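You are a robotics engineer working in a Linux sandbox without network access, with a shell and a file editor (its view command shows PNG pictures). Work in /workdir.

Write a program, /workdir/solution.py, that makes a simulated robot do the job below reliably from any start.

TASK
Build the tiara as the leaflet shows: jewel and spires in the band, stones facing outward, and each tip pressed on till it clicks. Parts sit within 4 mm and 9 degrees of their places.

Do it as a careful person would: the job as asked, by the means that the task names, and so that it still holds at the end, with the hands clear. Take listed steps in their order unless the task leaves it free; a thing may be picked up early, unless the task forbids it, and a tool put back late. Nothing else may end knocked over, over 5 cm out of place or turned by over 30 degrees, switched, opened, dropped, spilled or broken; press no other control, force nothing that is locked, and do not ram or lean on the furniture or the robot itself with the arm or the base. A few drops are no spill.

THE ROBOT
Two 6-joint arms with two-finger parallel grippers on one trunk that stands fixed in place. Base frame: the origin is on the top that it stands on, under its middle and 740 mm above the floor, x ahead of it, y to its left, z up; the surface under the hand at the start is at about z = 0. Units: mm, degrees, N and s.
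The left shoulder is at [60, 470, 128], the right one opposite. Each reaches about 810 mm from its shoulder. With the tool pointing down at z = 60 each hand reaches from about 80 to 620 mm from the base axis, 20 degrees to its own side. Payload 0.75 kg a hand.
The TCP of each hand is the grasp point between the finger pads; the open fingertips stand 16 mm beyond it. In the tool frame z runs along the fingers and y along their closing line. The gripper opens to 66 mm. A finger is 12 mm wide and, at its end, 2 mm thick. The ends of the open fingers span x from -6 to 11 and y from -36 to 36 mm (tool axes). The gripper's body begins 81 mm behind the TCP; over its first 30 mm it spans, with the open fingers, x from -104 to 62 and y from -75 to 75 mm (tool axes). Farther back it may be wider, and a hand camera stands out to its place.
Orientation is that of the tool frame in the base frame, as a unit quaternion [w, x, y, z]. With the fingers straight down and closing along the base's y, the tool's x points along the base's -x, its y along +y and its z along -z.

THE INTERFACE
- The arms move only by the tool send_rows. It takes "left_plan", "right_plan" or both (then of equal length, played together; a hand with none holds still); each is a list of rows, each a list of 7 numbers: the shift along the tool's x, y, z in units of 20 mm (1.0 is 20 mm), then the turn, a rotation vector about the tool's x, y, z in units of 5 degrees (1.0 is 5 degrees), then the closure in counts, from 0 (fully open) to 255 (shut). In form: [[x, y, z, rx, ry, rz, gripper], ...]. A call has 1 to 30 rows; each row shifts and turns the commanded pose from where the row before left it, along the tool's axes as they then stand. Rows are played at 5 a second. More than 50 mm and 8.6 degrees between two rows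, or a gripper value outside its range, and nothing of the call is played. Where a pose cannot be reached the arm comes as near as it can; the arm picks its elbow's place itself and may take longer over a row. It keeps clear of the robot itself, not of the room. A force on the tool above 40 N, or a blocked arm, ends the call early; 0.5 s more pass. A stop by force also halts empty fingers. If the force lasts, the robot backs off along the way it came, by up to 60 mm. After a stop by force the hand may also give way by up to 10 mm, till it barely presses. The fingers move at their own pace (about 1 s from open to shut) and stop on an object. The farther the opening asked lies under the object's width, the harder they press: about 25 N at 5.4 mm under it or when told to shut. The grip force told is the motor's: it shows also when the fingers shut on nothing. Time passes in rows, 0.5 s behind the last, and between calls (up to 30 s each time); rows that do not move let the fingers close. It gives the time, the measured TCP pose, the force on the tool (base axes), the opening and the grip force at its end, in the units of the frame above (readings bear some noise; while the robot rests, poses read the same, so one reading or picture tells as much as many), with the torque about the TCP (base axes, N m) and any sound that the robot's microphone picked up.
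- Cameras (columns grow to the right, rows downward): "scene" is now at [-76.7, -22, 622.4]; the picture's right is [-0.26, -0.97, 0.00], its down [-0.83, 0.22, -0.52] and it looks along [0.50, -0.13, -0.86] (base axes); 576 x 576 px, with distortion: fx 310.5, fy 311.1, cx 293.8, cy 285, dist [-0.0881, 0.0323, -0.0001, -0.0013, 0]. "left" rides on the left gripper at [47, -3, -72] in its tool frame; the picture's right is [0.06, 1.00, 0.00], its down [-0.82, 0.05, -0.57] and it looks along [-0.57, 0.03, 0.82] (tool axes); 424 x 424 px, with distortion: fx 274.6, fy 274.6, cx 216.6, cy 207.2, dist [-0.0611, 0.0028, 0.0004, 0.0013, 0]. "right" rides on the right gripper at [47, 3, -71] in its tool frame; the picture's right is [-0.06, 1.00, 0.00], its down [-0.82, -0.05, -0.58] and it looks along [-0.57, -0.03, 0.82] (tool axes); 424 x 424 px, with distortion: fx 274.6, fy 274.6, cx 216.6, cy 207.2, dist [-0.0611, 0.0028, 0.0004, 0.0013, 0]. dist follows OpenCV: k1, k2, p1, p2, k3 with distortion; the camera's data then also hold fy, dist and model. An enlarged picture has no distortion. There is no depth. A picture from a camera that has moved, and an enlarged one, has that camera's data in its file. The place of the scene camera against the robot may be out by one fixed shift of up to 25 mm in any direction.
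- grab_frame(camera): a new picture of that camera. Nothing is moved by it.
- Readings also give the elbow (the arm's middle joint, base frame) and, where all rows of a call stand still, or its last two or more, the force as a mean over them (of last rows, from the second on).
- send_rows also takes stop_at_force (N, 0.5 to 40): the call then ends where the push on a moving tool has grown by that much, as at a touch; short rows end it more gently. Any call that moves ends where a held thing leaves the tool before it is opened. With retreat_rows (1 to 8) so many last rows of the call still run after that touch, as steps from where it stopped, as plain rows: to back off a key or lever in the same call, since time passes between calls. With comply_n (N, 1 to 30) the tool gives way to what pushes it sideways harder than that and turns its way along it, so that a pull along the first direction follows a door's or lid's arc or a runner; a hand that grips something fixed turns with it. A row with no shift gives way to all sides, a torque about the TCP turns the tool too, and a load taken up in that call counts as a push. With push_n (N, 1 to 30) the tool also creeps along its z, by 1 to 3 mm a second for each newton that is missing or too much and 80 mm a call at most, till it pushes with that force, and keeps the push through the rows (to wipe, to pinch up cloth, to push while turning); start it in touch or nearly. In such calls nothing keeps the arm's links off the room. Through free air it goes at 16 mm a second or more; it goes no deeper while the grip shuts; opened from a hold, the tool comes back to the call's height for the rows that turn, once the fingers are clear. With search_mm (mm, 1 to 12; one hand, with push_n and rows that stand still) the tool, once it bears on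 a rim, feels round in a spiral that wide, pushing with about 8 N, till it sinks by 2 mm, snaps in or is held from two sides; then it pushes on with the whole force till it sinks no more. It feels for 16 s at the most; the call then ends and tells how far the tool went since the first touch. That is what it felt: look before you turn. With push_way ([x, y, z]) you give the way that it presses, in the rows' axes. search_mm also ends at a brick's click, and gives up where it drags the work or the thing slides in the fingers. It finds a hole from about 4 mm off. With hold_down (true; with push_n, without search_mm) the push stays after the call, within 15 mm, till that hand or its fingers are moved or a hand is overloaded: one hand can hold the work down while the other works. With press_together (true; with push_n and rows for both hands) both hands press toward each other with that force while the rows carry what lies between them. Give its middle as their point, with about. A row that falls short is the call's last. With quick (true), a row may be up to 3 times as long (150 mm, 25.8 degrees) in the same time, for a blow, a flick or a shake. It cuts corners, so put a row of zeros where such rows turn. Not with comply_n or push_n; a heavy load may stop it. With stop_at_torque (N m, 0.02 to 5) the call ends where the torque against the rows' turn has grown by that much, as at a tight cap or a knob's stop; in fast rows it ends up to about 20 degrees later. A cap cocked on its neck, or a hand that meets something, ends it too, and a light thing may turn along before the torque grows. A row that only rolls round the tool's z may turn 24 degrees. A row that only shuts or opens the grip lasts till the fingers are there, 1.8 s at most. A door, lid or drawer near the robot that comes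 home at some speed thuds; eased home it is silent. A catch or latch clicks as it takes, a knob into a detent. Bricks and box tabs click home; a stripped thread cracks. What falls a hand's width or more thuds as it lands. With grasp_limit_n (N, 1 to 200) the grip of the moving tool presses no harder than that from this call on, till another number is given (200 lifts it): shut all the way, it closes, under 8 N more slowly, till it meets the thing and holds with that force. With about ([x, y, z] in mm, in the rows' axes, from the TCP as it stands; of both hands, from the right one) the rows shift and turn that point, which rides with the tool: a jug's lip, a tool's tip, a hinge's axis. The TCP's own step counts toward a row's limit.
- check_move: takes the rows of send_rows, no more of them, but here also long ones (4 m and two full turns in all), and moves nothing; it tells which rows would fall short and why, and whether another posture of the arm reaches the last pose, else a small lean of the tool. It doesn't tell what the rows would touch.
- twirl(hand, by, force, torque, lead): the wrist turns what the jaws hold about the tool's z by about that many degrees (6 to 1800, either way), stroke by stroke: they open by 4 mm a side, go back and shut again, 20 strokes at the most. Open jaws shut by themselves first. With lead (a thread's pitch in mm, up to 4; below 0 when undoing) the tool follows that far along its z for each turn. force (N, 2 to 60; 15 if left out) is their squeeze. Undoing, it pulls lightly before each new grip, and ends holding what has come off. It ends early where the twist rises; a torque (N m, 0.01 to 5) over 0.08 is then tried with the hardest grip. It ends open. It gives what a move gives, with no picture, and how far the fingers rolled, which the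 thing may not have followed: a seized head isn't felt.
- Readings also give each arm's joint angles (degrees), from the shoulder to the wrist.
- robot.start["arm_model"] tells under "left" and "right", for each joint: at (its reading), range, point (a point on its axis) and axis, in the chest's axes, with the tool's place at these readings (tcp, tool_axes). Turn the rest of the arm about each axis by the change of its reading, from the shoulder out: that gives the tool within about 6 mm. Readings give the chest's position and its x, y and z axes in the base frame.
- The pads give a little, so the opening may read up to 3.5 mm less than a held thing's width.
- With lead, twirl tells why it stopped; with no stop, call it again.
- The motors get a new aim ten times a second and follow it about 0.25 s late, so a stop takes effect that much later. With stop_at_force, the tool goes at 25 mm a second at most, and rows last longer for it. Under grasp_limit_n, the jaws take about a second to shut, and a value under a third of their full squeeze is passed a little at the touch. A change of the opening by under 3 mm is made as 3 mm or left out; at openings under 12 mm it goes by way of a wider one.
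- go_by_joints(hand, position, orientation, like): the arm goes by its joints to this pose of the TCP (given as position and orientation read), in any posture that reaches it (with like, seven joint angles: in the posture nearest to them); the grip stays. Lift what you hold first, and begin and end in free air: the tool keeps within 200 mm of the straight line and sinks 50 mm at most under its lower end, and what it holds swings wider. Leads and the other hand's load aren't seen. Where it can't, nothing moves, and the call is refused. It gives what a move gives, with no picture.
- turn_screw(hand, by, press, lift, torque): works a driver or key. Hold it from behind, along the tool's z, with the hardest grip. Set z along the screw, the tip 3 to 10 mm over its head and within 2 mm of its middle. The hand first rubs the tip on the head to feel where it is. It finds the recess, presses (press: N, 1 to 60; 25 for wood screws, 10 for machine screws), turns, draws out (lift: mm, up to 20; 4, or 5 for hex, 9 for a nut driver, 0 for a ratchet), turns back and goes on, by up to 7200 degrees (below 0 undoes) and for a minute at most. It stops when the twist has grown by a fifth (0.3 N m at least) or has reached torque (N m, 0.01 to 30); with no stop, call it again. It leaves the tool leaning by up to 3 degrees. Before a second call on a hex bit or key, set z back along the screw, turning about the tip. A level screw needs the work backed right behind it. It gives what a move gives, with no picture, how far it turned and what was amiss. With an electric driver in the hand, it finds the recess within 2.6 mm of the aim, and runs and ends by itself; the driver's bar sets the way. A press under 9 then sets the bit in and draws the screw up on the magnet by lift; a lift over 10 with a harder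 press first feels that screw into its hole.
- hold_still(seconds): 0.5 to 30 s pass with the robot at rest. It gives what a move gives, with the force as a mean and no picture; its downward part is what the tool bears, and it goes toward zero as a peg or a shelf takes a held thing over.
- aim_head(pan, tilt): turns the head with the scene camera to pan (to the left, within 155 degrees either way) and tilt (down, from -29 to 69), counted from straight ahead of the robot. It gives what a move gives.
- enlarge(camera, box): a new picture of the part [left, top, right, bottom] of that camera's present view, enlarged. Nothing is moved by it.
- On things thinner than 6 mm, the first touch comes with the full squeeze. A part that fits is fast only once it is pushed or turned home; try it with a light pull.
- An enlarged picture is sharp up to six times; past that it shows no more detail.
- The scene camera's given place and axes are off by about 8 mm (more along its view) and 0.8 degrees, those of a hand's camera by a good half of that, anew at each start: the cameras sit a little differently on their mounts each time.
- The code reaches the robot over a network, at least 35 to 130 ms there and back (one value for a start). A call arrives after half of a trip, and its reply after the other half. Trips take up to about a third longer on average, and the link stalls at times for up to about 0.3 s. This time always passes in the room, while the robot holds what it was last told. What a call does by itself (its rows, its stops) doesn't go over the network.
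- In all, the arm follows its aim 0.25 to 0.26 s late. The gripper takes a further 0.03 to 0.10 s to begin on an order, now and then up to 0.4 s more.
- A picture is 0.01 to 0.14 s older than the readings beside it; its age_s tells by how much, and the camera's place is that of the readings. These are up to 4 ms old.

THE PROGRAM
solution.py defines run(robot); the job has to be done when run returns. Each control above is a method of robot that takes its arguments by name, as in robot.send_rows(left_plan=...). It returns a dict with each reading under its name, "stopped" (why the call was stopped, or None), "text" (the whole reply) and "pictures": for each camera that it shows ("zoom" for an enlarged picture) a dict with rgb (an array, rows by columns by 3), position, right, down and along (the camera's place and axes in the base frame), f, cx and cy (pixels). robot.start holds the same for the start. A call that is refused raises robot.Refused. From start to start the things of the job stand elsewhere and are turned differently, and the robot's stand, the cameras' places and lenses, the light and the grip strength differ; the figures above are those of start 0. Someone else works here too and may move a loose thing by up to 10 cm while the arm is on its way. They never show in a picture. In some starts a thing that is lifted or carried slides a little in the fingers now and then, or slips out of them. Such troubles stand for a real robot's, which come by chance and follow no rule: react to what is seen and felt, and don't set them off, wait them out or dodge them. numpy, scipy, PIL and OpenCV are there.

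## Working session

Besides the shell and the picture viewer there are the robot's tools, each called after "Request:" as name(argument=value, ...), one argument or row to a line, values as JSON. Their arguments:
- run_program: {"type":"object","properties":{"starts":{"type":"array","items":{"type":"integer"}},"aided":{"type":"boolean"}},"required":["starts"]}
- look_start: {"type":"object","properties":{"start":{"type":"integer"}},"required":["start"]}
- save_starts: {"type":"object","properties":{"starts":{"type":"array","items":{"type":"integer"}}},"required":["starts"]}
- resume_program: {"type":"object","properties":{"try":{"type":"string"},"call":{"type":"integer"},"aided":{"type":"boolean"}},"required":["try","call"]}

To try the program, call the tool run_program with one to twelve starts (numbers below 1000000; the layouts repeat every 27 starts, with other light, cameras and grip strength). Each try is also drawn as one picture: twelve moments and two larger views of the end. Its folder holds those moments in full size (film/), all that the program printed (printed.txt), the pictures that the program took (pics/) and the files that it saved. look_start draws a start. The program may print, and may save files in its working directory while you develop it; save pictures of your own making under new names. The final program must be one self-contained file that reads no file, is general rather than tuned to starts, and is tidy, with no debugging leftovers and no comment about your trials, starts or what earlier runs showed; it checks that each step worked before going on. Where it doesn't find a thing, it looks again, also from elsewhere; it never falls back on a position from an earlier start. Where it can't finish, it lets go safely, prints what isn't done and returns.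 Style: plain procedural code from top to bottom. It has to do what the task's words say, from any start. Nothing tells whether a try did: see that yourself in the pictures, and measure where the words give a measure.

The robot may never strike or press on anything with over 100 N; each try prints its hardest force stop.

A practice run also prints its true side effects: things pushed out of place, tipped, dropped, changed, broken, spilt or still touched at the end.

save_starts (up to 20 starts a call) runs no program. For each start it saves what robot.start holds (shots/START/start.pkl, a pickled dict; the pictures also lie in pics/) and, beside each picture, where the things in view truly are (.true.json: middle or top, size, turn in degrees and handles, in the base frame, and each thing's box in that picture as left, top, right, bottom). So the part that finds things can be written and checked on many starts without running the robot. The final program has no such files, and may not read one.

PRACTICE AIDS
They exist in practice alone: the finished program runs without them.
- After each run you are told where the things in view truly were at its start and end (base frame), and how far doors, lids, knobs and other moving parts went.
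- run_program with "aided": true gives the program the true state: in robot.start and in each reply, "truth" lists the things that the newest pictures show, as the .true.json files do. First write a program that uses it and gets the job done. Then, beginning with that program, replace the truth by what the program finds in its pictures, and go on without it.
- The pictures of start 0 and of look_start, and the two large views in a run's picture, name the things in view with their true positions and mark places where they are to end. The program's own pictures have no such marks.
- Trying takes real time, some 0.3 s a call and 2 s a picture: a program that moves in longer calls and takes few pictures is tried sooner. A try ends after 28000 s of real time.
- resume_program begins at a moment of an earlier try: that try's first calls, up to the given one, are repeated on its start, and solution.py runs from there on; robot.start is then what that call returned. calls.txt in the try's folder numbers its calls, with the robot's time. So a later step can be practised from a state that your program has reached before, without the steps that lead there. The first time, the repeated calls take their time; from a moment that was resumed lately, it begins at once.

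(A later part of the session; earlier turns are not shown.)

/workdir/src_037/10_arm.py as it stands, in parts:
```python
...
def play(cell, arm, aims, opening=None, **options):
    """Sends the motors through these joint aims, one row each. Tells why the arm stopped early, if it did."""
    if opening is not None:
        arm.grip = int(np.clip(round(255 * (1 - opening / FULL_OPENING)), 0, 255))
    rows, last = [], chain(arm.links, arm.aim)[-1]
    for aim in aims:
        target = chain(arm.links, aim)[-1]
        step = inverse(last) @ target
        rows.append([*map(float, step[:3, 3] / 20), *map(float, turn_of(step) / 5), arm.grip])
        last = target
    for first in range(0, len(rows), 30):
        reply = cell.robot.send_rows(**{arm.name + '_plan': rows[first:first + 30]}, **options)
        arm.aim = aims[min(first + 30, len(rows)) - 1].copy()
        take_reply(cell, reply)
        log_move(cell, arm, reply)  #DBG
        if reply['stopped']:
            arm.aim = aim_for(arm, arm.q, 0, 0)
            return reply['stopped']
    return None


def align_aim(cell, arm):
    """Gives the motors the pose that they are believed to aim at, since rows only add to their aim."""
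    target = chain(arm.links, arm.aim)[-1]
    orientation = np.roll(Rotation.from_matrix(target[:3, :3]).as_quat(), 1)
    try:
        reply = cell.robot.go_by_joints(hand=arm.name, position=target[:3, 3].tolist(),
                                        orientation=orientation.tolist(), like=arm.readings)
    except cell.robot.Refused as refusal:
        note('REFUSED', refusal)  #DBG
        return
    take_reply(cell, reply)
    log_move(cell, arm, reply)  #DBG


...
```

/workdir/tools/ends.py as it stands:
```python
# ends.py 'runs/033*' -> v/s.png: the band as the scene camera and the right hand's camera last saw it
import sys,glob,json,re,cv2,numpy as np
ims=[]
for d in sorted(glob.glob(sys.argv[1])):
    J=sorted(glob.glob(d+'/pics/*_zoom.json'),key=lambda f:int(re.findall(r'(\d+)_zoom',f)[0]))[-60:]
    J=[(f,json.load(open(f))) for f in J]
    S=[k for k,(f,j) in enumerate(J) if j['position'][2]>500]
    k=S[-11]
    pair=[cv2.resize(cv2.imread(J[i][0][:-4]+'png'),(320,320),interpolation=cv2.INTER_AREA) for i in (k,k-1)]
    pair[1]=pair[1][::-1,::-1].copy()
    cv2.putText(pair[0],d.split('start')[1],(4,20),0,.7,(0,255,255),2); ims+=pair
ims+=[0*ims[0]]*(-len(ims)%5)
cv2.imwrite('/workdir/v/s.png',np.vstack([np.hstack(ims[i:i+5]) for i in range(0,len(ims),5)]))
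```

Request:
run_program(
  starts=[104,105,106,107,108,109,111,112,113,114],
)

```text
start 104: the program ran to its end; ended at 1306 s after 1082 calls; force stops 0; side effects: none; picture: runs/037_start104/film.png
truly, at the start (base frame, mm): tiara band middle [348.0, -158.0, 17.0], turned -113.0 degrees; front jewel middle [230.0, 79.0, 29.0], turned -89.0 degrees; shortest spire middle [235.0, -15.0, 33.0], turned -89.0 degrees; short spire middle [303.0, -14.0, 38.0], turned -89.0 degrees; medium spire middle [302.0, 80.0, 42.0], turned -89.0 degrees; tall spire middle [370.0, 81.0, 47.0], turned -89.0 degrees; tallest spire middle [235.0, 126.0, 53.0], turned -89.0 degrees; tall spire middle [369.0, 128.0, 47.0], turned -89.0 degrees; medium spire middle [302.0, 33.0, 42.0], turned -89.0 degrees; short spire middle [234.0, 32.0, 38.0], turned -89.0 degrees; shortest spire middle [301.0, 127.0, 33.0], turned -89.0 degrees; crystal tip middle [192.0, -315.0, 7.0], turned 8.0 degrees; pearl tip middle [309.0, -469.0, 7.0], turned 9.0 degrees; crystal tip middle [345.0, -383.0, 15.0], turned 120.0 degrees; pearl tip middle [449.0, -318.0, 8.0], turned 17.0 degrees; crystal tip middle [465.0, -407.0, 7.0], turned -119.0 degrees
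truly, at the end (base frame, mm): tiara band middle [315.0, -159.0, 17.0], turned -60.0 degrees; front jewel middle [252.0, -195.0, 32.0], turned -60.0 degrees; shortest spire middle [286.0, -93.0, 36.0], turned -148.0 degrees; short spire middle [266.0, -111.0, 40.0], turned -126.0 degrees; medium spire middle [254.0, -136.0, 45.0], turned -104.0 degrees; tall spire middle [280.0, -210.0, 50.0], turned -38.0 degrees; tallest spire middle [262.0, -189.0, 56.0], turned -60.0 degrees; tall spire middle [253.0, -163.0, 50.0], turned -82.0 degrees; medium spire middle [305.0, -223.0, 45.0], turned -16.0 degrees; short spire middle [331.0, -225.0, 40.0], turned 6.0 degrees; shortest spire middle [358.0, -217.0, 36.0], turned 28.0 degrees; crystal tip middle [358.0, -217.0, 62.0], turned -60.0 degrees; pearl tip middle [266.0, -111.0, 70.0], turned -135.0 degrees; crystal tip middle [254.0, -136.0, 80.0], turned -14.0 degrees; pearl tip middle [253.0, -163.0, 89.0], turned -177.0 degrees; crystal tip middle [305.0, -223.0, 80.0], turned -60.0 degrees
The tiara is built.

start 105: the program ran to its end; ended at 1493 s after 1262 calls; force stops 0; side effects: none; picture: runs/037_start105/film.png
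truly, at the start (base frame, mm): tiara band middle [338.0, -114.0, 17.0], turned -88.0 degrees; front jewel middle [280.0, 137.0, 29.0], turned -93.0 degrees; shortest spire middle [279.0, 42.0, 33.0], turned -93.0 degrees; short spire middle [347.0, 39.0, 38.0], turned -93.0 degrees; medium spire middle [352.0, 133.0, 42.0], turned -93.0 degrees; tall spire middle [419.0, 130.0, 47.0], turned -93.0 degrees; tallest spire middle [287.0, 183.0, 53.0], turned -93.0 degrees; tall spire middle [422.0, 177.0, 47.0], turned -93.0 degrees; medium spire middle [349.0, 86.0, 42.0], turned -93.0 degrees; short spire middle [281.0, 89.0, 38.0], turned -93.0 degrees; shortest spire middle [354.0, 180.0, 33.0], turned -93.0 degrees; crystal tip middle [442.0, -138.0, 15.0], turned 8.0 degrees; pearl tip middle [354.0, -304.0, 16.0], turned -135.0 degrees; crystal tip middle [438.0, -252.0, 7.0], turned -105.0 degrees; pearl tip middle [348.0, -416.0, 8.0], turned 7.0 degrees; crystal tip middle [407.0, -318.0, 15.0], turned -16.0 degrees
truly, at the end (base frame, mm): tiara band middle [308.0, -112.0, 17.0], turned -46.0 degrees; front jewel middle [256.0, -163.0, 32.0], turned -46.0 degrees; shortest spire middle [364.0, -158.0, 36.0], turned 42.0 degrees; short spire middle [340.0, -172.0, 40.0], turned 21.0 degrees; medium spire middle [244.0, -104.0, 45.0], turned -89.0 degrees; tall spire middle [287.0, -170.0, 50.0], turned -24.0 degrees; tallest spire middle [265.0, -154.0, 56.0], turned -46.0 degrees; tall spire middle [250.0, -132.0, 50.0], turned -67.0 degrees; medium spire middle [314.0, -176.0, 45.0], turned -2.0 degrees; short spire middle [249.0, -78.0, 40.0], turned -112.0 degrees; shortest spire middle [264.0, -55.0, 36.0], turned -134.0 degrees; crystal tip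 middle [264.0, -55.0, 62.0], turned 167.0 degrees; pearl tip middle [287.0, -170.0, 89.0], turned -135.0 degrees; crystal tip middle [364.0, -158.0, 62.0], turned -59.0 degrees; pearl tip middle [340.0, -172.0, 70.0], turned -114.0 degrees; crystal tip middle [244.0, -104.0, 80.0], turned 115.0 degrees
Setback: the shortest spire is not where it was.
Setback: the fingers missed the pearl tip.
The tiara is built.

start 106: the program ran to its end; ended at 1731 s after 2047 calls; force stops 0; side effects: none; picture: runs/037_start106/film.png
truly, at the start (base frame, mm): tiara band middle [319.0, -165.0, 17.0], turned -90.0 degrees; front jewel middle [318.0, 76.0, 29.0], turned -92.0 degrees; shortest spire middle [318.0, -18.0, 33.0], turned -92.0 degrees; short spire middle [386.0, -21.0, 38.0], turned -92.0 degrees; medium spire middle [389.0, 73.0, 42.0], turned -92.0 degrees; tall spire middle [457.0, 71.0, 47.0], turned -92.0 degrees; tallest spire middle [324.0, 122.0, 53.0], turned -92.0 degrees; tall spire middle [458.0, 118.0, 47.0], turned -92.0 degrees; medium spire middle [387.0, 26.0, 42.0], turned -92.0 degrees; short spire middle [319.0, 29.0, 38.0], turned -92.0 degrees; shortest spire middle [390.0, 120.0, 33.0], turned -92.0 degrees; crystal tip middle [418.0, -400.0, 15.0], turned -23.0 degrees; pearl tip middle [289.0, -495.0, 8.0], turned 93.0 degrees; crystal tip middle [196.0, -420.0, 7.0], turned 91.0 degrees; pearl tip middle [190.0, -193.0, 8.0], turned -132.0 degrees; crystal tip middle [424.0, -468.0, 7.0], turned 10.0 degrees
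truly, at the end (base frame, mm): tiara band middle [290.0, -161.0, 17.0], turned -31.0 degrees; front jewel middle [253.0, -224.0, 32.0], turned -30.0 degrees; shortest spire middle [234.0, -109.0, 59.0], turned -93.0 degrees; short spire middle [434.0, 33.0, 2.0], turned 162.0 degrees; medium spire middle [226.0, -171.0, 45.0], turned -74.0 degrees; tall spire middle [285.0, -223.0, 50.0], turned -8.0 degrees; tallest spire middle [259.0, -214.0, 56.0], turned -31.0 degrees; tall spire middle [239.0, -195.0, 50.0], turned -53.0 degrees; medium spire middle [312.0, -221.0, 45.0], turned 14.0 degrees; short spire middle [337.0, -210.0, 40.0], turned 35.0 degrees; shortest spire middle [308.0, 27.0, 37.0], turned -93.0 degrees; crystal tip middle [418.0, -400.0, 15.0], turned -23.0 degrees; pearl tip middle [289.0, -495.0, 8.0], turned 93.0 degrees; crystal tip middle [196.0, -420.0, 7.0], turned 91.0 degrees; pearl tip middle [162.0, -139.0, 8.0], turned -134.0 degrees; pearl tip middle [242.0, -479.0, 8.0], turned 97.0 degrees
Setback: the left arm fell short of its goal.
Setback: the holder is not where it was.
Setback: a short spire lies where it cannot be gripped.
Setback: a short spire lies where it cannot be gripped.
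Setback: a short spire lies where it cannot be gripped.
Setback: a short spire lies where it cannot be gripped.
Setback: a short spire lies where it cannot be gripped.
Setback: a short spire lies where it cannot be gripped.
Not done: short spire at socket -3, shortest spire at socket 4, shortest spire at socket -4, crystal tip at socket 0, crystal tip at socket 2, crystal tip at socket -2, crystal tip at socket 4, crystal tip at socket -4, pearl tip at socket 1, pearl tip at socket -1, pearl tip at socket 3, pearl tip at socket -3.

start 107: the program ran to its end; ended at 1448 s after 1223 calls; force stops 0; side effects: none; picture: runs/037_start107/film.png
truly, at the start (base frame, mm): tiara band middle [293.0, -111.0, 17.0], turned -113.0 degrees; front jewel middle [141.0, 140.0, 29.0], turned -88.0 degrees; shortest spire middle [146.0, 46.0, 33.0], turned -88.0 degrees; short spire middle [214.0, 48.0, 38.0], turned -88.0 degrees; medium spire middle [212.0, 142.0, 42.0], turned -88.0 degrees; tall spire middle [280.0, 144.0, 47.0], turned -88.0 degrees; tallest spire middle [144.0, 187.0, 53.0], turned -88.0 degrees; tall spire middle [279.0, 191.0, 47.0], turned -88.0 degrees; medium spire middle [213.0, 95.0, 42.0], turned -88.0 degrees; short spire middle [145.0, 93.0, 38.0], turned -88.0 degrees; shortest spire middle [211.0, 189.0, 33.0], turned -88.0 degrees; crystal tip middle [190.0, -436.0, 7.0], turned 160.0 degrees; pearl tip middle [396.0, -381.0, 8.0], turned -155.0 degrees; crystal tip middle [264.0, -430.0, 7.0], turned -87.0 degrees; pearl tip middle [367.0, -422.0, 8.0], turned -59.0 degrees; crystal tip middle [115.0, -262.0, 7.0], turned 162.0 degrees
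truly, at the end (base frame, mm): tiara band middle [265.0, -109.0, 17.0], turned -76.0 degrees; front jewel middle [194.0, -126.0, 32.0], turned -76.0 degrees; shortest spire middle [290.0, -176.0, 36.0], turned 12.0 degrees; short spire middle [230.0, -50.0, 40.0], turned -142.0 degrees; medium spire middle [213.0, -71.0, 45.0], turned -120.0 degrees; tall spire middle [217.0, -149.0, 50.0], turned -55.0 degrees; tallest spire middle [205.0, -124.0, 56.0], turned -76.0 degrees; tall spire middle [204.0, -96.0, 50.0], turned -97.0 degrees; medium spire middle [238.0, -167.0, 45.0], turned -32.0 degrees; short spire middle [263.0, -177.0, 40.0], turned -10.0 degrees; shortest spire middle [255.0, -37.0, 36.0], turned -164.0 degrees; crystal tip middle [255.0, -37.0, 62.0], turned 1.0 degrees; pearl tip middle [204.0, -96.0, 89.0], turned 11.0 degrees; crystal tip middle [213.0, -71.0, 80.0], turned -12.0 degrees; pearl tip middle [263.0, -177.0, 70.0], turned -46.0 degrees; crystal tip middle [205.0, -124.0, 102.0], turned -177.0 degrees
Setback: the crystal tip is not where it was.
The tiara is built.

start 108: the program ran to its end; ended at 1301 s after 1108 calls; force stops 0; side effects: none; picture: runs/037_start108/film.png
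truly, at the start (base frame, mm): tiara band middle [391.0, -130.0, 17.0], turned -169.0 degrees; front jewel middle [256.0, 131.0, 29.0], turned -92.0 degrees; shortest spire middle [256.0, 37.0, 33.0], turned -92.0 degrees; short spire middle [324.0, 35.0, 38.0], turned -92.0 degrees; medium spire middle [328.0, 129.0, 42.0], turned -92.0 degrees; tall spire middle [396.0, 127.0, 47.0], turned -92.0 degrees; tallest spire middle [263.0, 178.0, 53.0], turned -92.0 degrees; tall spire middle [397.0, 174.0, 47.0], turned -92.0 degrees; medium spire middle [326.0, 82.0, 42.0], turned -92.0 degrees; short spire middle [258.0, 84.0, 38.0], turned -92.0 degrees; shortest spire middle [329.0, 176.0, 33.0], turned -92.0 degrees; crystal tip middle [352.0, -433.0, 7.0], turned 142.0 degrees; pearl tip middle [292.0, -349.0, 16.0], turned -56.0 degrees; crystal tip middle [350.0, -342.0, 15.0], turned -50.0 degrees; pearl tip middle [359.0, -396.0, 16.0], turned -62.0 degrees; crystal tip middle [195.0, -177.0, 15.0], turned -123.0 degrees
truly, at the end (base frame, mm): tiara band middle [265.0, -104.0, 17.0], turned -60.0 degrees; front jewel middle [201.0, -140.0, 32.0], turned -61.0 degrees; shortest spire middle [308.0, -163.0, 36.0], turned 29.0 degrees; short spire middle [216.0, -57.0, 40.0], turned -126.0 degrees; medium spire middle [204.0, -82.0, 45.0], turned -104.0 degrees; tall spire middle [230.0, -155.0, 50.0], turned -38.0 degrees; tallest spire middle [211.0, -134.0, 56.0], turned -60.0 degrees; tall spire middle [203.0, -109.0, 50.0], turned -82.0 degrees; medium spire middle [254.0, -168.0, 45.0], turned -16.0 degrees; short spire middle [281.0, -170.0, 40.0], turned 6.0 degrees; shortest spire middle [236.0, -38.0, 36.0], turned -149.0 degrees; crystal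 tip middle [211.0, -134.0, 102.0], turned 0.0 degrees; pearl tip middle [230.0, -155.0, 89.0], turned -56.0 degrees; crystal tip middle [236.0, -38.0, 62.0], turned -43.0 degrees; pearl tip middle [216.0, -57.0, 70.0], turned -47.0 degrees; crystal tip middle [254.0, -168.0, 80.0], turned -94.0 degrees
The tiara is built.

start 109: the program ran to its end; ended at 1528 s after 1220 calls; force stops 0; side effects: none; picture: runs/037_start109/film.png
truly, at the start (base frame, mm): tiara band middle [315.0, -110.0, 17.0], turned 15.0 degrees; front jewel middle [168.0, 141.0, 29.0], turned -88.0 degrees; shortest spire middle [175.0, 47.0, 33.0], turned -88.0 degrees; short spire middle [243.0, 49.0, 38.0], turned -88.0 degrees; medium spire middle [239.0, 143.0, 42.0], turned -88.0 degrees; tall spire middle [307.0, 146.0, 47.0], turned -88.0 degrees; tallest spire middle [171.0, 188.0, 53.0], turned -88.0 degrees; tall spire middle [305.0, 193.0, 47.0], turned -88.0 degrees; medium spire middle [241.0, 96.0, 42.0], turned -88.0 degrees; short spire middle [173.0, 94.0, 38.0], turned -88.0 degrees; shortest spire middle [237.0, 190.0, 33.0], turned -88.0 degrees; crystal tip middle [160.0, -315.0, 15.0], turned 66.0 degrees; pearl tip middle [103.0, -257.0, 8.0], turned 28.0 degrees; crystal tip middle [238.0, -347.0, 15.0], turned -122.0 degrees; pearl tip middle [431.0, -340.0, 8.0], turned -65.0 degrees; crystal tip middle [141.0, -108.0, 7.0], turned 170.0 degrees
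truly, at the end (base frame, mm): tiara band middle [282.0, -94.0, 17.0], turned -76.0 degrees; front jewel middle [211.0, -111.0, 32.0], turned -76.0 degrees; shortest spire middle [307.0, -161.0, 36.0], turned 12.0 degrees; short spire middle [249.0, -34.0, 40.0], turned -142.0 degrees; medium spire middle [231.0, -55.0, 45.0], turned -122.0 degrees; tall spire middle [234.0, -133.0, 50.0], turned -54.0 degrees; tallest spire middle [223.0, -108.0, 56.0], turned -76.0 degrees; tall spire middle [222.0, -81.0, 50.0], turned -99.0 degrees; medium spire middle [254.0, -152.0, 45.0], turned -33.0 degrees; short spire middle [279.0, -162.0, 40.0], turned -10.0 degrees; shortest spire middle [273.0, -22.0, 36.0], turned -163.0 degrees; crystal tip middle [223.0, -108.0, 102.0], turned -9.0 degrees; pearl tip middle [234.0, -133.0, 89.0], turned 29.0 degrees; crystal tip middle [273.0, -22.0, 62.0], turned 132.0 degrees; pearl tip middle [249.0, -34.0, 70.0], turned 130.0 degrees; crystal tip middle [254.0, -152.0, 80.0], turned 14.0 degrees
The tiara is built.

start 111: the program ran to its end; ended at 1385 s after 1110 calls; force stops 0; side effects: none; picture: runs/037_start111/film.png
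truly, at the start (base frame, mm): tiara band middle [350.0, -187.0, 17.0], turned -174.0 degrees; front jewel middle [278.0, 79.0, 29.0], turned -86.0 degrees; shortest spire middle [288.0, -14.0, 33.0], turned -86.0 degrees; short spire middle [356.0, -9.0, 38.0], turned -86.0 degrees; medium spire middle [349.0, 85.0, 42.0], turned -86.0 degrees; tall spire middle [417.0, 89.0, 47.0], turned -86.0 degrees; tallest spire middle [279.0, 127.0, 53.0], turned -86.0 degrees; tall spire middle [413.0, 136.0, 47.0], turned -86.0 degrees; medium spire middle [352.0, 38.0, 42.0], turned -86.0 degrees; short spire middle [284.0, 33.0, 38.0], turned -86.0 degrees; shortest spire middle [345.0, 131.0, 33.0], turned -86.0 degrees; crystal tip middle [150.0, -213.0, 7.0], turned 36.0 degrees; pearl tip middle [237.0, -206.0, 16.0], turned -32.0 degrees; crystal tip middle [266.0, -338.0, 15.0], turned 103.0 degrees; pearl tip middle [247.0, -504.0, 8.0], turned -150.0 degrees; crystal tip middle [176.0, -322.0, 7.0], turned -94.0 degrees
truly, at the end (base frame, mm): tiara band middle [307.0, -154.0, 17.0], turned -60.0 degrees; front jewel middle [244.0, -191.0, 32.0], turned -60.0 degrees; shortest spire middle [277.0, -87.0, 36.0], turned -147.0 degrees; short spire middle [257.0, -107.0, 40.0], turned -126.0 degrees; medium spire middle [296.0, -218.0, 45.0], turned -16.0 degrees; tall spire middle [272.0, -206.0, 50.0], turned -38.0 degrees; tallest spire middle [254.0, -185.0, 56.0], turned -60.0 degrees; tall spire middle [245.0, -159.0, 50.0], turned -79.0 degrees; medium spire middle [246.0, -132.0, 45.0], turned -104.0 degrees; short spire middle [324.0, -220.0, 40.0], turned 7.0 degrees; shortest spire middle [350.0, -212.0, 36.0], turned 28.0 degrees; crystal tip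 middle [277.0, -87.0, 62.0], turned 135.0 degrees; pearl tip middle [272.0, -206.0, 89.0], turned -31.0 degrees; crystal tip middle [296.0, -218.0, 80.0], turned -71.0 degrees; pearl tip middle [245.0, -159.0, 89.0], turned 76.0 degrees; crystal tip middle [350.0, -212.0, 62.0], turned -106.0 degrees
The tiara is built.

start 112: the program ran to its end; ended at 1324 s after 1119 calls; force stops 0; side effects: none; picture: runs/037_start112/film.png
truly, at the start (base frame, mm): tiara band middle [231.0, -140.0, 17.0], turned 171.0 degrees; front jewel middle [195.0, 145.0, 29.0], turned -95.0 degrees; shortest spire middle [190.0, 51.0, 33.0], turned -95.0 degrees; short spire middle [258.0, 45.0, 38.0], turned -95.0 degrees; medium spire middle [266.0, 139.0, 42.0], turned -95.0 degrees; tall spire middle [334.0, 133.0, 47.0], turned -95.0 degrees; tallest spire middle [204.0, 191.0, 53.0], turned -95.0 degrees; tall spire middle [338.0, 179.0, 47.0], turned -95.0 degrees; medium spire middle [262.0, 92.0, 42.0], turned -95.0 degrees; short spire middle [194.0, 98.0, 38.0], turned -95.0 degrees; shortest spire middle [270.0, 185.0, 33.0], turned -95.0 degrees; crystal tip middle [428.0, -205.0, 7.0], turned -36.0 degrees; pearl tip middle [390.0, -221.0, 8.0], turned -160.0 degrees; crystal tip middle [289.0, -416.0, 7.0], turned 164.0 degrees; pearl tip middle [431.0, -26.0, 8.0], turned 30.0 degrees; crystal tip middle [118.0, -109.0, 7.0], turned -126.0 degrees
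truly, at the end (base frame, mm): tiara band middle [236.0, -106.0, 17.0], turned -76.0 degrees; front jewel middle [165.0, -123.0, 32.0], turned -76.0 degrees; shortest spire middle [261.0, -173.0, 36.0], turned 12.0 degrees; short spire middle [202.0, -46.0, 40.0], turned -142.0 degrees; medium spire middle [184.0, -67.0, 45.0], turned -120.0 degrees; tall spire middle [188.0, -145.0, 50.0], turned -54.0 degrees; tallest spire middle [176.0, -120.0, 56.0], turned -76.0 degrees; tall spire middle [175.0, -94.0, 50.0], turned -98.0 degrees; medium spire middle [208.0, -164.0, 45.0], turned -32.0 degrees; short spire middle [234.0, -174.0, 40.0], turned -10.0 degrees; shortest spire middle [226.0, -34.0, 36.0], turned -164.0 degrees; crystal tip middle [261.0, -173.0, 62.0], turned -60.0 degrees; pearl tip middle [234.0, -174.0, 70.0], turned -161.0 degrees; crystal tip middle [176.0, -120.0, 102.0], turned -29.0 degrees; pearl tip middle [202.0, -46.0, 70.0], turned -180.0 degrees; crystal tip middle [208.0, -164.0, 80.0], turned 15.0 degrees
The tiara is built.

start 113: the program ran to its end; ended at 1718 s after 1443 calls; force stops 0; side effects: none; picture: runs/037_start113/film.png
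truly, at the start (base frame, mm): tiara band middle [216.0, -119.0, 17.0], turned -70.0 degrees; front jewel middle [170.0, 131.0, 29.0], turned -91.0 degrees; shortest spire middle [172.0, 37.0, 33.0], turned -91.0 degrees; short spire middle [240.0, 36.0, 38.0], turned -91.0 degrees; medium spire middle [241.0, 130.0, 42.0], turned -91.0 degrees; tall spire middle [309.0, 130.0, 47.0], turned -91.0 degrees; tallest spire middle [175.0, 178.0, 53.0], turned -91.0 degrees; tall spire middle [309.0, 177.0, 47.0], turned -91.0 degrees; medium spire middle [240.0, 83.0, 42.0], turned -91.0 degrees; short spire middle [172.0, 84.0, 38.0], turned -91.0 degrees; shortest spire middle [241.0, 177.0, 33.0], turned -91.0 degrees; crystal tip middle [213.0, -422.0, 7.0], turned -169.0 degrees; pearl tip middle [220.0, -289.0, 16.0], turned 143.0 degrees; crystal tip middle [396.0, -137.0, 7.0], turned 17.0 degrees; pearl tip middle [161.0, -376.0, 7.0], turned -77.0 degrees; crystal tip middle [410.0, -121.0, 7.0], turned 78.0 degrees
truly, at the end (base frame, mm): tiara band middle [262.0, -105.0, 17.0], turned -76.0 degrees; front jewel middle [191.0, -122.0, 32.0], turned -77.0 degrees; shortest spire middle [287.0, -173.0, 36.0], turned 12.0 degrees; short spire middle [259.0, -173.0, 40.0], turned -11.0 degrees; medium spire middle [210.0, -66.0, 45.0], turned -121.0 degrees; tall spire middle [214.0, -145.0, 50.0], turned -54.0 degrees; tallest spire middle [202.0, -120.0, 56.0], turned -76.0 degrees; tall spire middle [201.0, -93.0, 50.0], turned -98.0 degrees; medium spire middle [234.0, -164.0, 45.0], turned -32.0 degrees; short spire middle [228.0, -46.0, 40.0], turned -142.0 degrees; shortest spire middle [253.0, -34.0, 36.0], turned -164.0 degrees; crystal tip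 middle [253.0, -34.0, 62.0], turned -48.0 degrees; pearl tip middle [214.0, -145.0, 89.0], turned 144.0 degrees; crystal tip middle [210.0, -66.0, 80.0], turned 39.0 degrees; pearl tip middle [201.0, -93.0, 89.0], turned 13.0 degrees; crystal tip middle [287.0, -173.0, 62.0], turned -71.0 degrees
The tiara is built.

start 114: the program ran to its end; ended at 1427 s after 1225 calls; force stops 0; side effects: none; picture: runs/037_start114/film.png
truly, at the start (base frame, mm): tiara band middle [315.0, -145.0, 17.0], turned -2.0 degrees; front jewel middle [222.0, 73.0, 29.0], turned -87.0 degrees; shortest spire middle [231.0, -20.0, 33.0], turned -87.0 degrees; short spire middle [299.0, -16.0, 38.0], turned -87.0 degrees; medium spire middle [293.0, 77.0, 42.0], turned -87.0 degrees; tall spire middle [361.0, 82.0, 47.0], turned -87.0 degrees; tallest spire middle [224.0, 120.0, 53.0], turned -87.0 degrees; tall spire middle [358.0, 128.0, 47.0], turned -87.0 degrees; medium spire middle [296.0, 31.0, 42.0], turned -87.0 degrees; short spire middle [228.0, 27.0, 38.0], turned -87.0 degrees; shortest spire middle [290.0, 124.0, 33.0], turned -87.0 degrees; crystal tip middle [282.0, -483.0, 7.0], turned 164.0 degrees; pearl tip middle [145.0, -360.0, 8.0], turned -85.0 degrees; crystal tip middle [182.0, -197.0, 7.0], turned -20.0 degrees; pearl tip middle [179.0, -168.0, 8.0], turned 10.0 degrees; crystal tip middle [300.0, -280.0, 9.0], turned -100.0 degrees
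truly, at the end (base frame, mm): tiara band middle [311.0, -154.0, 17.0], turned -89.0 degrees; front jewel middle [237.0, -154.0, 32.0], turned -89.0 degrees; shortest spire middle [317.0, -82.0, 36.0], turned -177.0 degrees; short spire middle [291.0, -88.0, 40.0], turned -155.0 degrees; medium spire middle [270.0, -204.0, 45.0], turned -46.0 degrees; tall spire middle [254.0, -182.0, 50.0], turned -68.0 degrees; tallest spire middle [249.0, -154.0, 56.0], turned -89.0 degrees; tall spire middle [254.0, -128.0, 50.0], turned -111.0 degrees; medium spire middle [269.0, -104.0, 45.0], turned -133.0 degrees; short spire middle [292.0, -220.0, 40.0], turned -23.0 degrees; shortest spire middle [320.0, -225.0, 36.0], turned -1.0 degrees; crystal tip middle [317.0, -82.0, 62.0], turned -29.0 degrees; pearl tip middle [292.0, -220.0, 70.0], turned -175.0 degrees; crystal tip middle [320.0, -225.0, 62.0], turned -106.0 degrees; pearl tip middle [254.0, -128.0, 89.0], turned -44.0 degrees; crystal tip middle [249.0, -154.0, 102.0], turned -54.0 degrees
Setback: the pearl tip is not where it was.
The tiara is built.
```

```bash
cd /workdir && export OMP_NUM_THREADS=1 && python tools/ends.py 'runs/037*' && cp v/s.png v/ends037.png; ls runs/037_start106 runs/037_start106/film; wc -l runs/037_start106/calls.txt; ls runs/037_start106/pics | head -5;  ls runs/037_start106/pics | wc -l
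```

```text
runs/037_start106:
calls.txt
film
film.png
pics
printed.txt
solution.py

runs/037_start106/film:
00_0s.png
01_53s.png
02_94s.png
03_189s.png
04_267s.png
05_421s.png
06_587s.png
07_858s.png
08_1002s.png
09_1254s.png
10_1468s.png
11_1731s.png
2047 runs/037_start106/calls.txt
000_left.json
000_left.png
000_right.json
000_right.png
000_scene.json
3286
```

View /workdir/v/ends037.png

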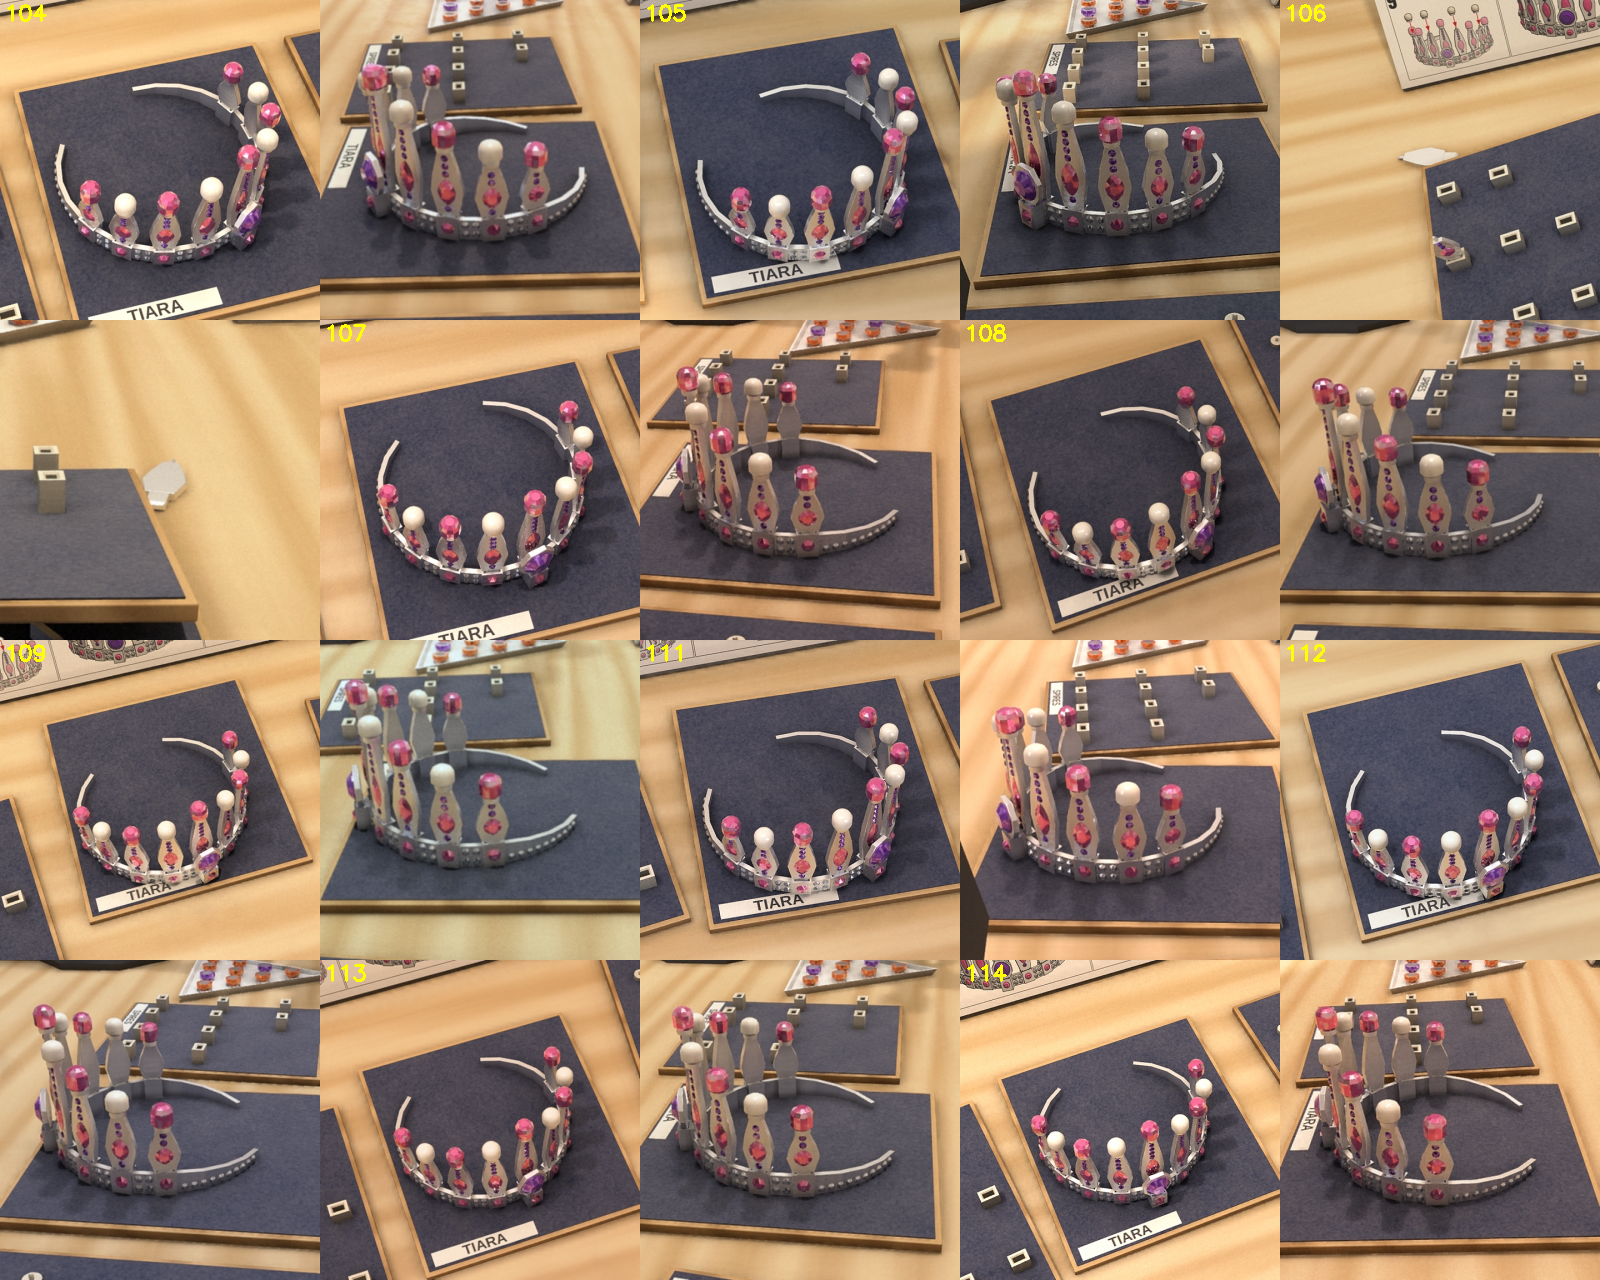

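View /workdir/runs/037_start106/film.png

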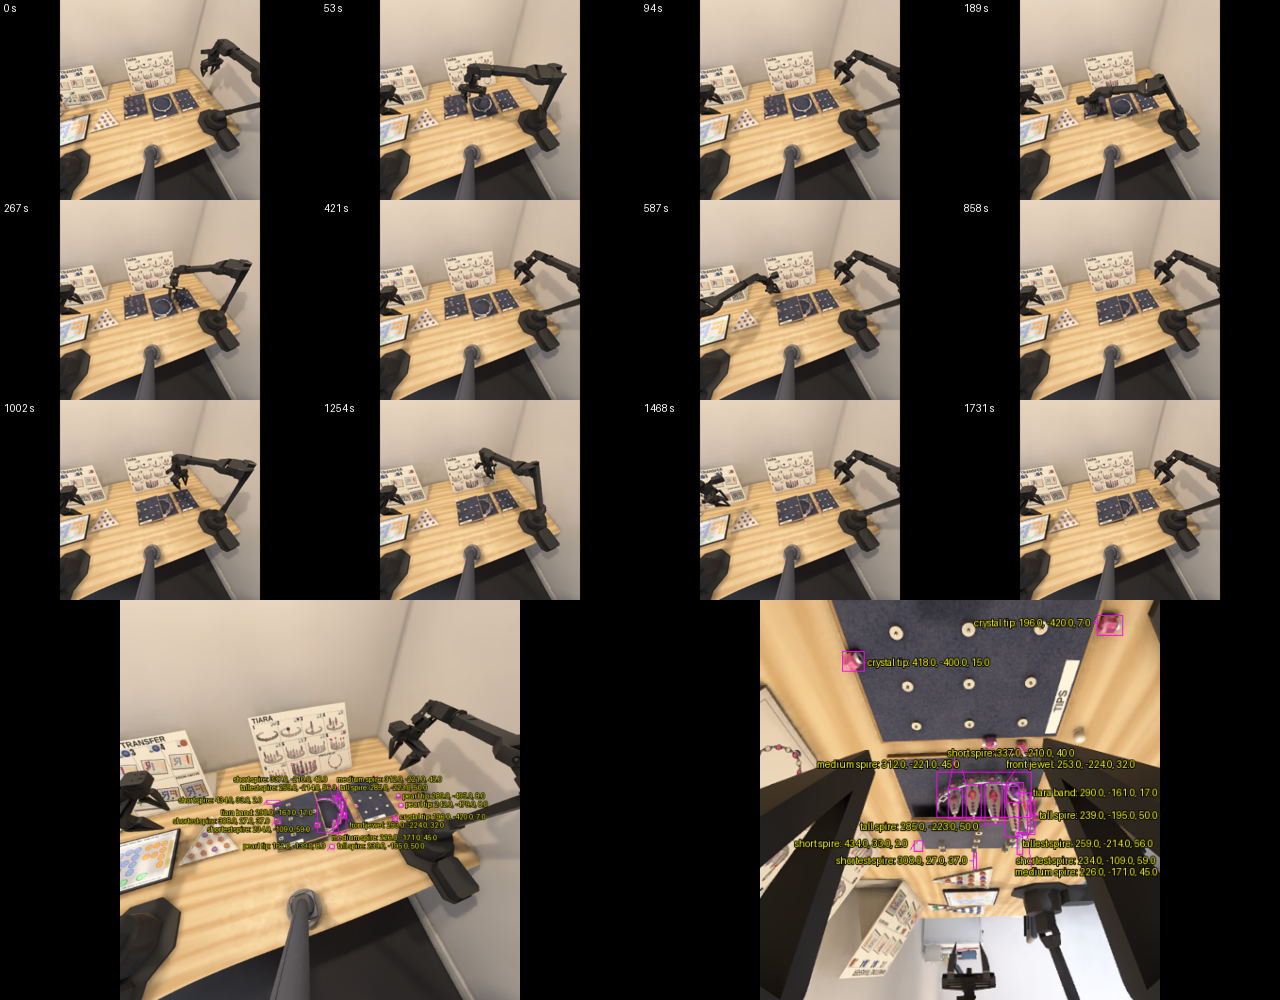

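```bash
cd /workdir && awk '$2>470 && $2<592' runs/037_start106/calls.txt | tr '\n' ';' | sed 's/ s / /g; s/send_rows/R/g; s/go_by_joints/J/g; s/enlarge/E/g'; echo; ls runs/037_start106/pics | grep png | sed -n '380,520p' | tr '\n' ' '; cat runs/037_start106/pics/$(ls runs/037_start106/pics | grep zoom.json | sed -n 200p)
```

```text
356 473.6 R;357 473.7 E;358 473.8 E;359 473.9 E;360 475.2 J;361 476.6 R;362 478.0 R;363 483.1 R;364 483.2 E;365 484.0 J;366 485.4 R;367 492.3 R;368 495.1 R;369 495.2 E;370 495.3 E;371 495.4 E;372 496.6 R;373 498.2 R;374 499.8 R;375 502.8 R;376 505.1 R;377 508.3 R;378 509.1 J;379 516.0 R;380 517.8 R;381 519.0 R;382 519.1 E;383 519.2 E;384 519.3 E;385 521.0 R;386 522.2 R;387 523.2 R;388 524.2 R;389 524.3 E;390 524.4 E;391 524.5 E;392 527.7 R;393 529.5 R;394 530.5 R;395 533.5 R;396 533.6 E;397 533.8 E;398 533.9 E;399 534.9 J;400 536.1 R;401 538.0 R;402 542.4 R;403 542.5 E;404 543.3 J;405 544.7 R;406 549.1 R;407 549.2 E;408 549.3 E;409 549.5 E;410 550.6 R;411 552.2 R;412 554.5 R;413 556.6 R;414 560.1 R;415 560.9 J;416 565.2 R;417 566.0 J;418 566.8 J;419 570.7 R;420 572.5 R;421 572.6 E;422 572.7 E;423 572.8 E;424 573.8 J;425 576.6 R;426 578.5 R;427 580.1 R;428 581.1 R;429 584.5 R;430 585.3 J;431 586.5 R;432 587.9 R;
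1341_zoom.png 1342_zoom.png 1346_zoom.png 1349_zoom.png 134_zoom.png 1352_zoom.png 1355_zoom.png 1358_zoom.png 135_zoom.png 1361_zoom.png 1365_zoom.png 1368_zoom.png 136_zoom.png 1371_zoom.png 1374_zoom.png 1377_zoom.png 1380_zoom.png 1383_zoom.png 1387_zoom.png 1390_zoom.png 1393_zoom.png 1396_zoom.png 1399_zoom.png 1400_zoom.png 1401_zoom.png 1402_zoom.png 1403_zoom.png 1404_zoom.png 1405_zoom.png 1406_zoom.png 1407_zoom.png 1408_zoom.png 1409_zoom.png 1410_zoom.png 1411_zoom.png 1412_zoom.png 1413_zoom.png 1414_zoom.png 1415_zoom.png 1416_zoom.png 1417_zoom.png 1418_zoom.png 1419_zoom.png 1420_zoom.png 1421_zoom.png 1422_zoom.png 1423_zoom.png 1424_zoom.png 1425_zoom.png 1426_zoom.png 1427_zoom.png 1428_zoom.png 1429_zoom.png 1430_zoom.png 1431_zoom.png 1432_zoom.png 1433_zoom.png 1434_zoom.png 1435_zoom.png 1436_zoom.png 1437_zoom.png 1438_zoom.png 1439_zoom.png 1440_zoom.png 1441_zoom.png 1442_zoom.png 1443_zoom.png 1444_zoom.png 1445_zoom.png 1446_zoom.png 1447_zoom.png 1448_zoom.png 1449_zoom.png 1450_zoom.png 1451_zoom.png 1452_zoom.png 1453_zoom.png 1454_zoom.png 1455_zoom.png 1456_zoom.png 1457_zoom.png 1458_zoom.png 1459_zoom.png 1460_zoom.png 1461_zoom.png 1462_zoom.png 1463_zoom.png 1464_zoom.png 1465_zoom.png 1466_zoom.png 1467_zoom.png 1468_zoom.png 1469_zoom.png 1470_zoom.png 1471_zoom.png 1472_zoom.png 1473_zoom.png 1474_zoom.png 1475_zoom.png 1476_zoom.png 1477_zoom.png 1478_zoom.png 1479_zoom.png 1480_zoom.png 1481_zoom.png 1482_zoom.png 1483_zoom.png 1484_zoom.png 1485_zoom.png 1486_zoom.png 1487_zoom.png 1488_zoom.png 1489_zoom.png 1491_zoom.png 1492_zoom.png 1493_zoom.png 1494_zoom.png 1495_zoom.png 1496_zoom.png 1497_zoom.png 1498_zoom.png 1499_zoom.png 1500_zoom.png 1501_zoom.png 1502_zoom.png 1503_zoom.png 1504_zoom.png 1505_zoom.png 1506_zoom.png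 1507_zoom.png 1508_zoom.png 1509_zoom.png 1510_zoom.png 1511_zoom.png 1512_zoom.png 1513_zoom.png 1516_zoom.png 1517_zoom.png 1518_zoom.png 1519_zoom.png 1520_zoom.png {"position": [210.1, -268.5, 235.4], "right": [-0.7388, 0.6736, 0.0238], "down": [0.42, 0.4326, 0.7978], "along": [0.527, 0.5994, -0.6025], "f": 1274.3, "cx": -507.4, "cy": 458.4, "age_s": 0.035}
```

```bash
cd /workdir && cat src/10_arm.py
```

```text
# ---------------------------------------------------------------- arms

JOINT_AXES = (Z, Y, Y, Z, Y, Z)
JOINT_READINGS = [0, 1, 3, 4, 5, 6]
COMPLIANCE = np.array([0, 0.105, 0.105, 0.6, 0.37, 0])      # degrees for each N m
FRICTION = np.array([0.27, 0.21, 0.15, 0.11, 0.10, 0.29])   # degrees, without load
LOAD_FRICTION = np.array([0, 0.05, 0.05, 0.12, 0.08, 0])    # degrees for each N m
FULL_OPENING = 66.5
ROW_LIMITS = (46, 8)


def picture_pose(picture):
    return frame(picture['position'], picture['right'], picture['along'])


def make_arm(robot, name):
    """An arm's links, from its model. Joint angles of the left arm are mirrored into those of a right one."""
    start = robot.start
    model = start['arm_model'][name]
    sign = 1 if name == 'right' else -1
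    mirror = np.array([sign, 1, 1, sign, 1, sign])
    q = np.array(model['at'])[JOINT_READINGS] * mirror
    point = np.array(model['point'])
    upper = pose(turn=-Y * q[1])[:3, :3] @ pose(turn=-Z * q[0])[:3, :3] @ (point[3] - point[1])
    links = [point[1] + np.round(start['chest position']), 0 * Z, upper * [1, 0, 1],
             Z * np.linalg.norm(point[5] - point[3]), 0 * Z, 0 * Z, Z * np.linalg.norm(model['tcp'] - point[5])]
    arm = Record(name=name, mirror=mirror, links=[pose(link) for link in links], q=q, grip=0, opening=FULL_OPENING,
                 bias=np.full(6, 0.06), bias_variance=np.full(6, 0.02), load=None)
    arm.bent_links = list(arm.links)
    take_readings(arm, start)
    arm.aim = arm.q.copy()
    arm.given_mount = inverse(chain(arm.links, arm.q)[-1]) @ picture_pose(start['pictures'][name])
    arm.mount = arm.given_mount
    return arm


def chain(links, q):
    """The frames of the six joints, each before its own turn, and that of the tool."""
    frames = [links[0]]
    for axis, angle, link in zip(JOINT_AXES, q, links[1:]):
        frames.append(frames[-1] @ pose(turn=axis * angle) @ link)
    return frames


def jacobian(frames, point):
    """How a point that rides on the tool shifts and turns with each degree of each joint."""
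    axes = np.array([f[:3, :3] @ axis for f, axis in zip(frames, JOINT_AXES)])
    origins = np.array([f[:3, 3] for f in frames[:6]])
    return np.vstack([np.cross(axes, point - origins).T * RAD, axes.T])


def nominal_joints(arm, target):
    """Joint angles for a pose as the motors read it, with the elbow up, or None if it is out of reach."""
    upper, fore = arm.links[2][:3, 3], arm.links[3][2, 3]
    wrist = target[:3, 3] - target[:3, 2] * arm.links[6][2, 3] - arm.links[0][:3, 3]
    length, span = np.linalg.norm(upper), np.linalg.norm(wrist)
    if not 40 < span < length + fore - 1:
        return None
    rise = np.arctan2(np.hypot(wrist[0], wrist[1]), wrist[2])
    shoulder = rise - np.arccos((length ** 2 + span ** 2 - fore ** 2) / (2 * length * span))
    bend = np.pi - np.arccos((length ** 2 + fore ** 2 - span ** 2) / (2 * length * fore))
    offset = np.arctan2(upper[0], upper[2])
    q = np.array([np.arctan2(wrist[1], wrist[0]), shoulder - offset, bend + offset]) / RAD
    r = (pose(turn=Z * q[0]) @ pose(turn=Y * (q[1] + q[2])))[:3, :3].T @ target[:3, :3]
    return np.r_[q, np.array([np.arctan2(r[1, 2], r[0, 2]), np.arccos(np.clip(r[2, 2], -1, 1)),
                              np.arctan2(r[2, 1], -r[2, 0])]) / RAD]


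def joints_for(arm, target, near=None):
    """Joint readings at which the tool truly has this pose, or None."""
    q = nominal_joints(arm, target) if near is None else near
    if q is None:
        return None
    for _ in range(12):
        frames = chain(arm.bent_links, q)
        miss = gap_between(frames[-1], target)
        if np.abs(miss).max() < 0.02:
            return q
        step = np.linalg.lstsq(jacobian(frames, frames[-1][:3, 3]), miss, rcond=1e-4)[0]
        q = q + step / max(1, np.abs(step).max() / 15)
    return None


def tool_of(arm, q=None):
    return chain(arm.bent_links, arm.q if q is None else q)[-1]


def take_readings(arm, reply):
    """Merges the rounded readings of joints, elbow and tool into finer joint angles."""
    name = arm.name
    arm.readings = list(reply[name + '_joint angles'])
    q = np.array(arm.readings)[JOINT_READINGS] * arm.mirror
    frames = chain(arm.links, q)
    tool, elbow = frames[-1][:3, 3], frames[2][:3, 3]
    rows = np.vstack([np.eye(6) / 0.035, jacobian(frames, tool)[:3] / 0.08,
                      jacobian(frames, elbow)[:3] * [1, 1, 0, 0, 0, 0] / 0.1])
    misses = np.r_[np.zeros(6), (reply[name + '_position'] - tool) / 0.08, (reply[name + '_elbow'] - elbow) / 0.1]
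    arm.q = q + np.linalg.lstsq(rows, misses, rcond=None)[0]
    arm.opening = reply[name + '_width']
    arm.force = np.array(reply[name + '_force'])  #DBG


def take_reply(cell, reply):
    cell.reply = reply  #DBG
    cell.sounds += str(reply.get('heard', ''))
    for arm in cell.arms:
        take_readings(arm, reply)


def play(cell, arm, aims, opening=None, **options):
    """Sends the motors through these joint aims, one row each. Tells why the arm stopped early, if it did."""
    if opening is not None:
        arm.grip = int(np.clip(round(255 * (1 - opening / FULL_OPENING)), 0, 255))
    rows, last = [], chain(arm.links, arm.aim)[-1]
    for aim in aims:
        target = chain(arm.links, aim)[-1]
        step = inverse(last) @ target
        rows.append([*map(float, step[:3, 3] / 20), *map(float, turn_of(step) / 5), arm.grip])
        last = target
    for first in range(0, len(rows), 30):
        reply = cell.robot.send_rows(**{arm.name + '_plan': rows[first:first + 30]}, **options)
        arm.aim = aims[min(first + 30, len(rows)) - 1].copy()
        take_reply(cell, reply)
        log_move(cell, arm, reply)  #DBG
        if reply['stopped']:
            arm.aim = aim_for(arm, arm.q, 0, 0)
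            return reply['stopped']
    return None


def align_aim(cell, arm):
    """Gives the motors the pose that they are believed to aim at, since rows only add to their aim."""
    target = chain(arm.links, arm.aim)[-1]
    orientation = np.roll(Rotation.from_matrix(target[:3, :3]).as_quat(), 1)
    try:
        reply = cell.robot.go_by_joints(hand=arm.name, position=target[:3, 3].tolist(),
                                        orientation=orientation.tolist(), like=arm.readings)
    except cell.robot.Refused as refusal:
        note('REFUSED', refusal)  #DBG
        return
    take_reply(cell, reply)
    log_move(cell, arm, reply)  #DBG


def in_steps(arm, start, end, stride):
    """Joint aims from start to end, so close that the tool goes about stride mm at most in a row."""
    frames = chain(arm.links, (start + end) / 2)
    change = jacobian(frames, frames[-1][:3, 3]) @ (end - start)
    turn = np.abs(end - start)
    count = int(max(np.linalg.norm(change[:3]) / stride, turn[:3].max() / stride * 8,
                    (np.linalg.norm(change[3:]) + turn.max()) / 2 / min(6, stride / 2))) + 1
    while True:
        aims = np.linspace(start, end, count + 1)
        tools = [chain(arm.links, aim)[-1] for aim in aims]
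        if all(is_near(before, after, *ROW_LIMITS) for before, after in zip(tools, tools[1:])):
            return list(aims[1:])
        count += 1


def aim_for(arm, q, way, push):
    """The aim at which the soft joints come to rest at q, going this way and pushing down with this force."""
    frames = chain(arm.links, q)
    elbow, wrist, hand, finger = (-jacobian(frames, point)[2] / RAD / 1000 for point in (
        frames[2][:3, 3], frames[4][:3, 3], *carry(frames[6], [-115 * Z, 12 * Z])))
    torque = 11.3 * elbow * [1, 1, 1, 0, 0, 0] + 4.5 * wrist + 12 * hand - push * finger
    way = np.clip(way + push * finger * 4, -1, 1) if push else way
    return q - arm.bias - COMPLIANCE * torque + (FRICTION + LOAD_FRICTION * np.abs(torque)) * way


def follow(cell, arm, path, strides=30, opening=None, free=True, push=0.0):
    """Moves through these joint readings. In free air it learns from where the joints come to rest."""
    aims, last, here = [], arm.aim, arm.q
    if min(wall_room(cell, arm, q) for q in path) < min(wall_room(cell, arm, here) - 1, 2):
        raise Trouble('the %s arm has no room for its move' % arm.name)
    for q, stride in zip(path, np.broadcast_to(strides, len(path))):
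        way = np.clip((q - here) / 0.06, -1, 1)
        aim = aim_for(arm, q, way, push)
        aims += in_steps(arm, last, aim, stride) + [aim] * int(stride > 15)
        last, here = aim, q
    stopped = play(cell, arm, aims + [last], opening)
    if stopped:
        align_aim(cell, arm)
        raise Trouble(stopped)
    if free and not is_near(tool_of(arm), tool_of(arm, here), 14, 3.5):
        note('SHORT', arm.q - here)  #DBG
        arm.aim = aim_for(arm, arm.q, 0, 0)
        align_aim(cell, arm)
        raise Trouble('the %s arm fell short of its goal' % arm.name)
    arm.bias_variance = np.minimum(arm.bias_variance + 0.0005 + len(aims) * 0.0002, 0.02)
    if free:
        gain = (np.abs(way) == 1) * arm.bias_variance / (arm.bias_variance + 0.02)
        arm.bias = np.clip(arm.bias + gain * (arm.q - here), -0.6, 0.7)
        arm.bias_variance = arm.bias_variance * (1 - gain)
```

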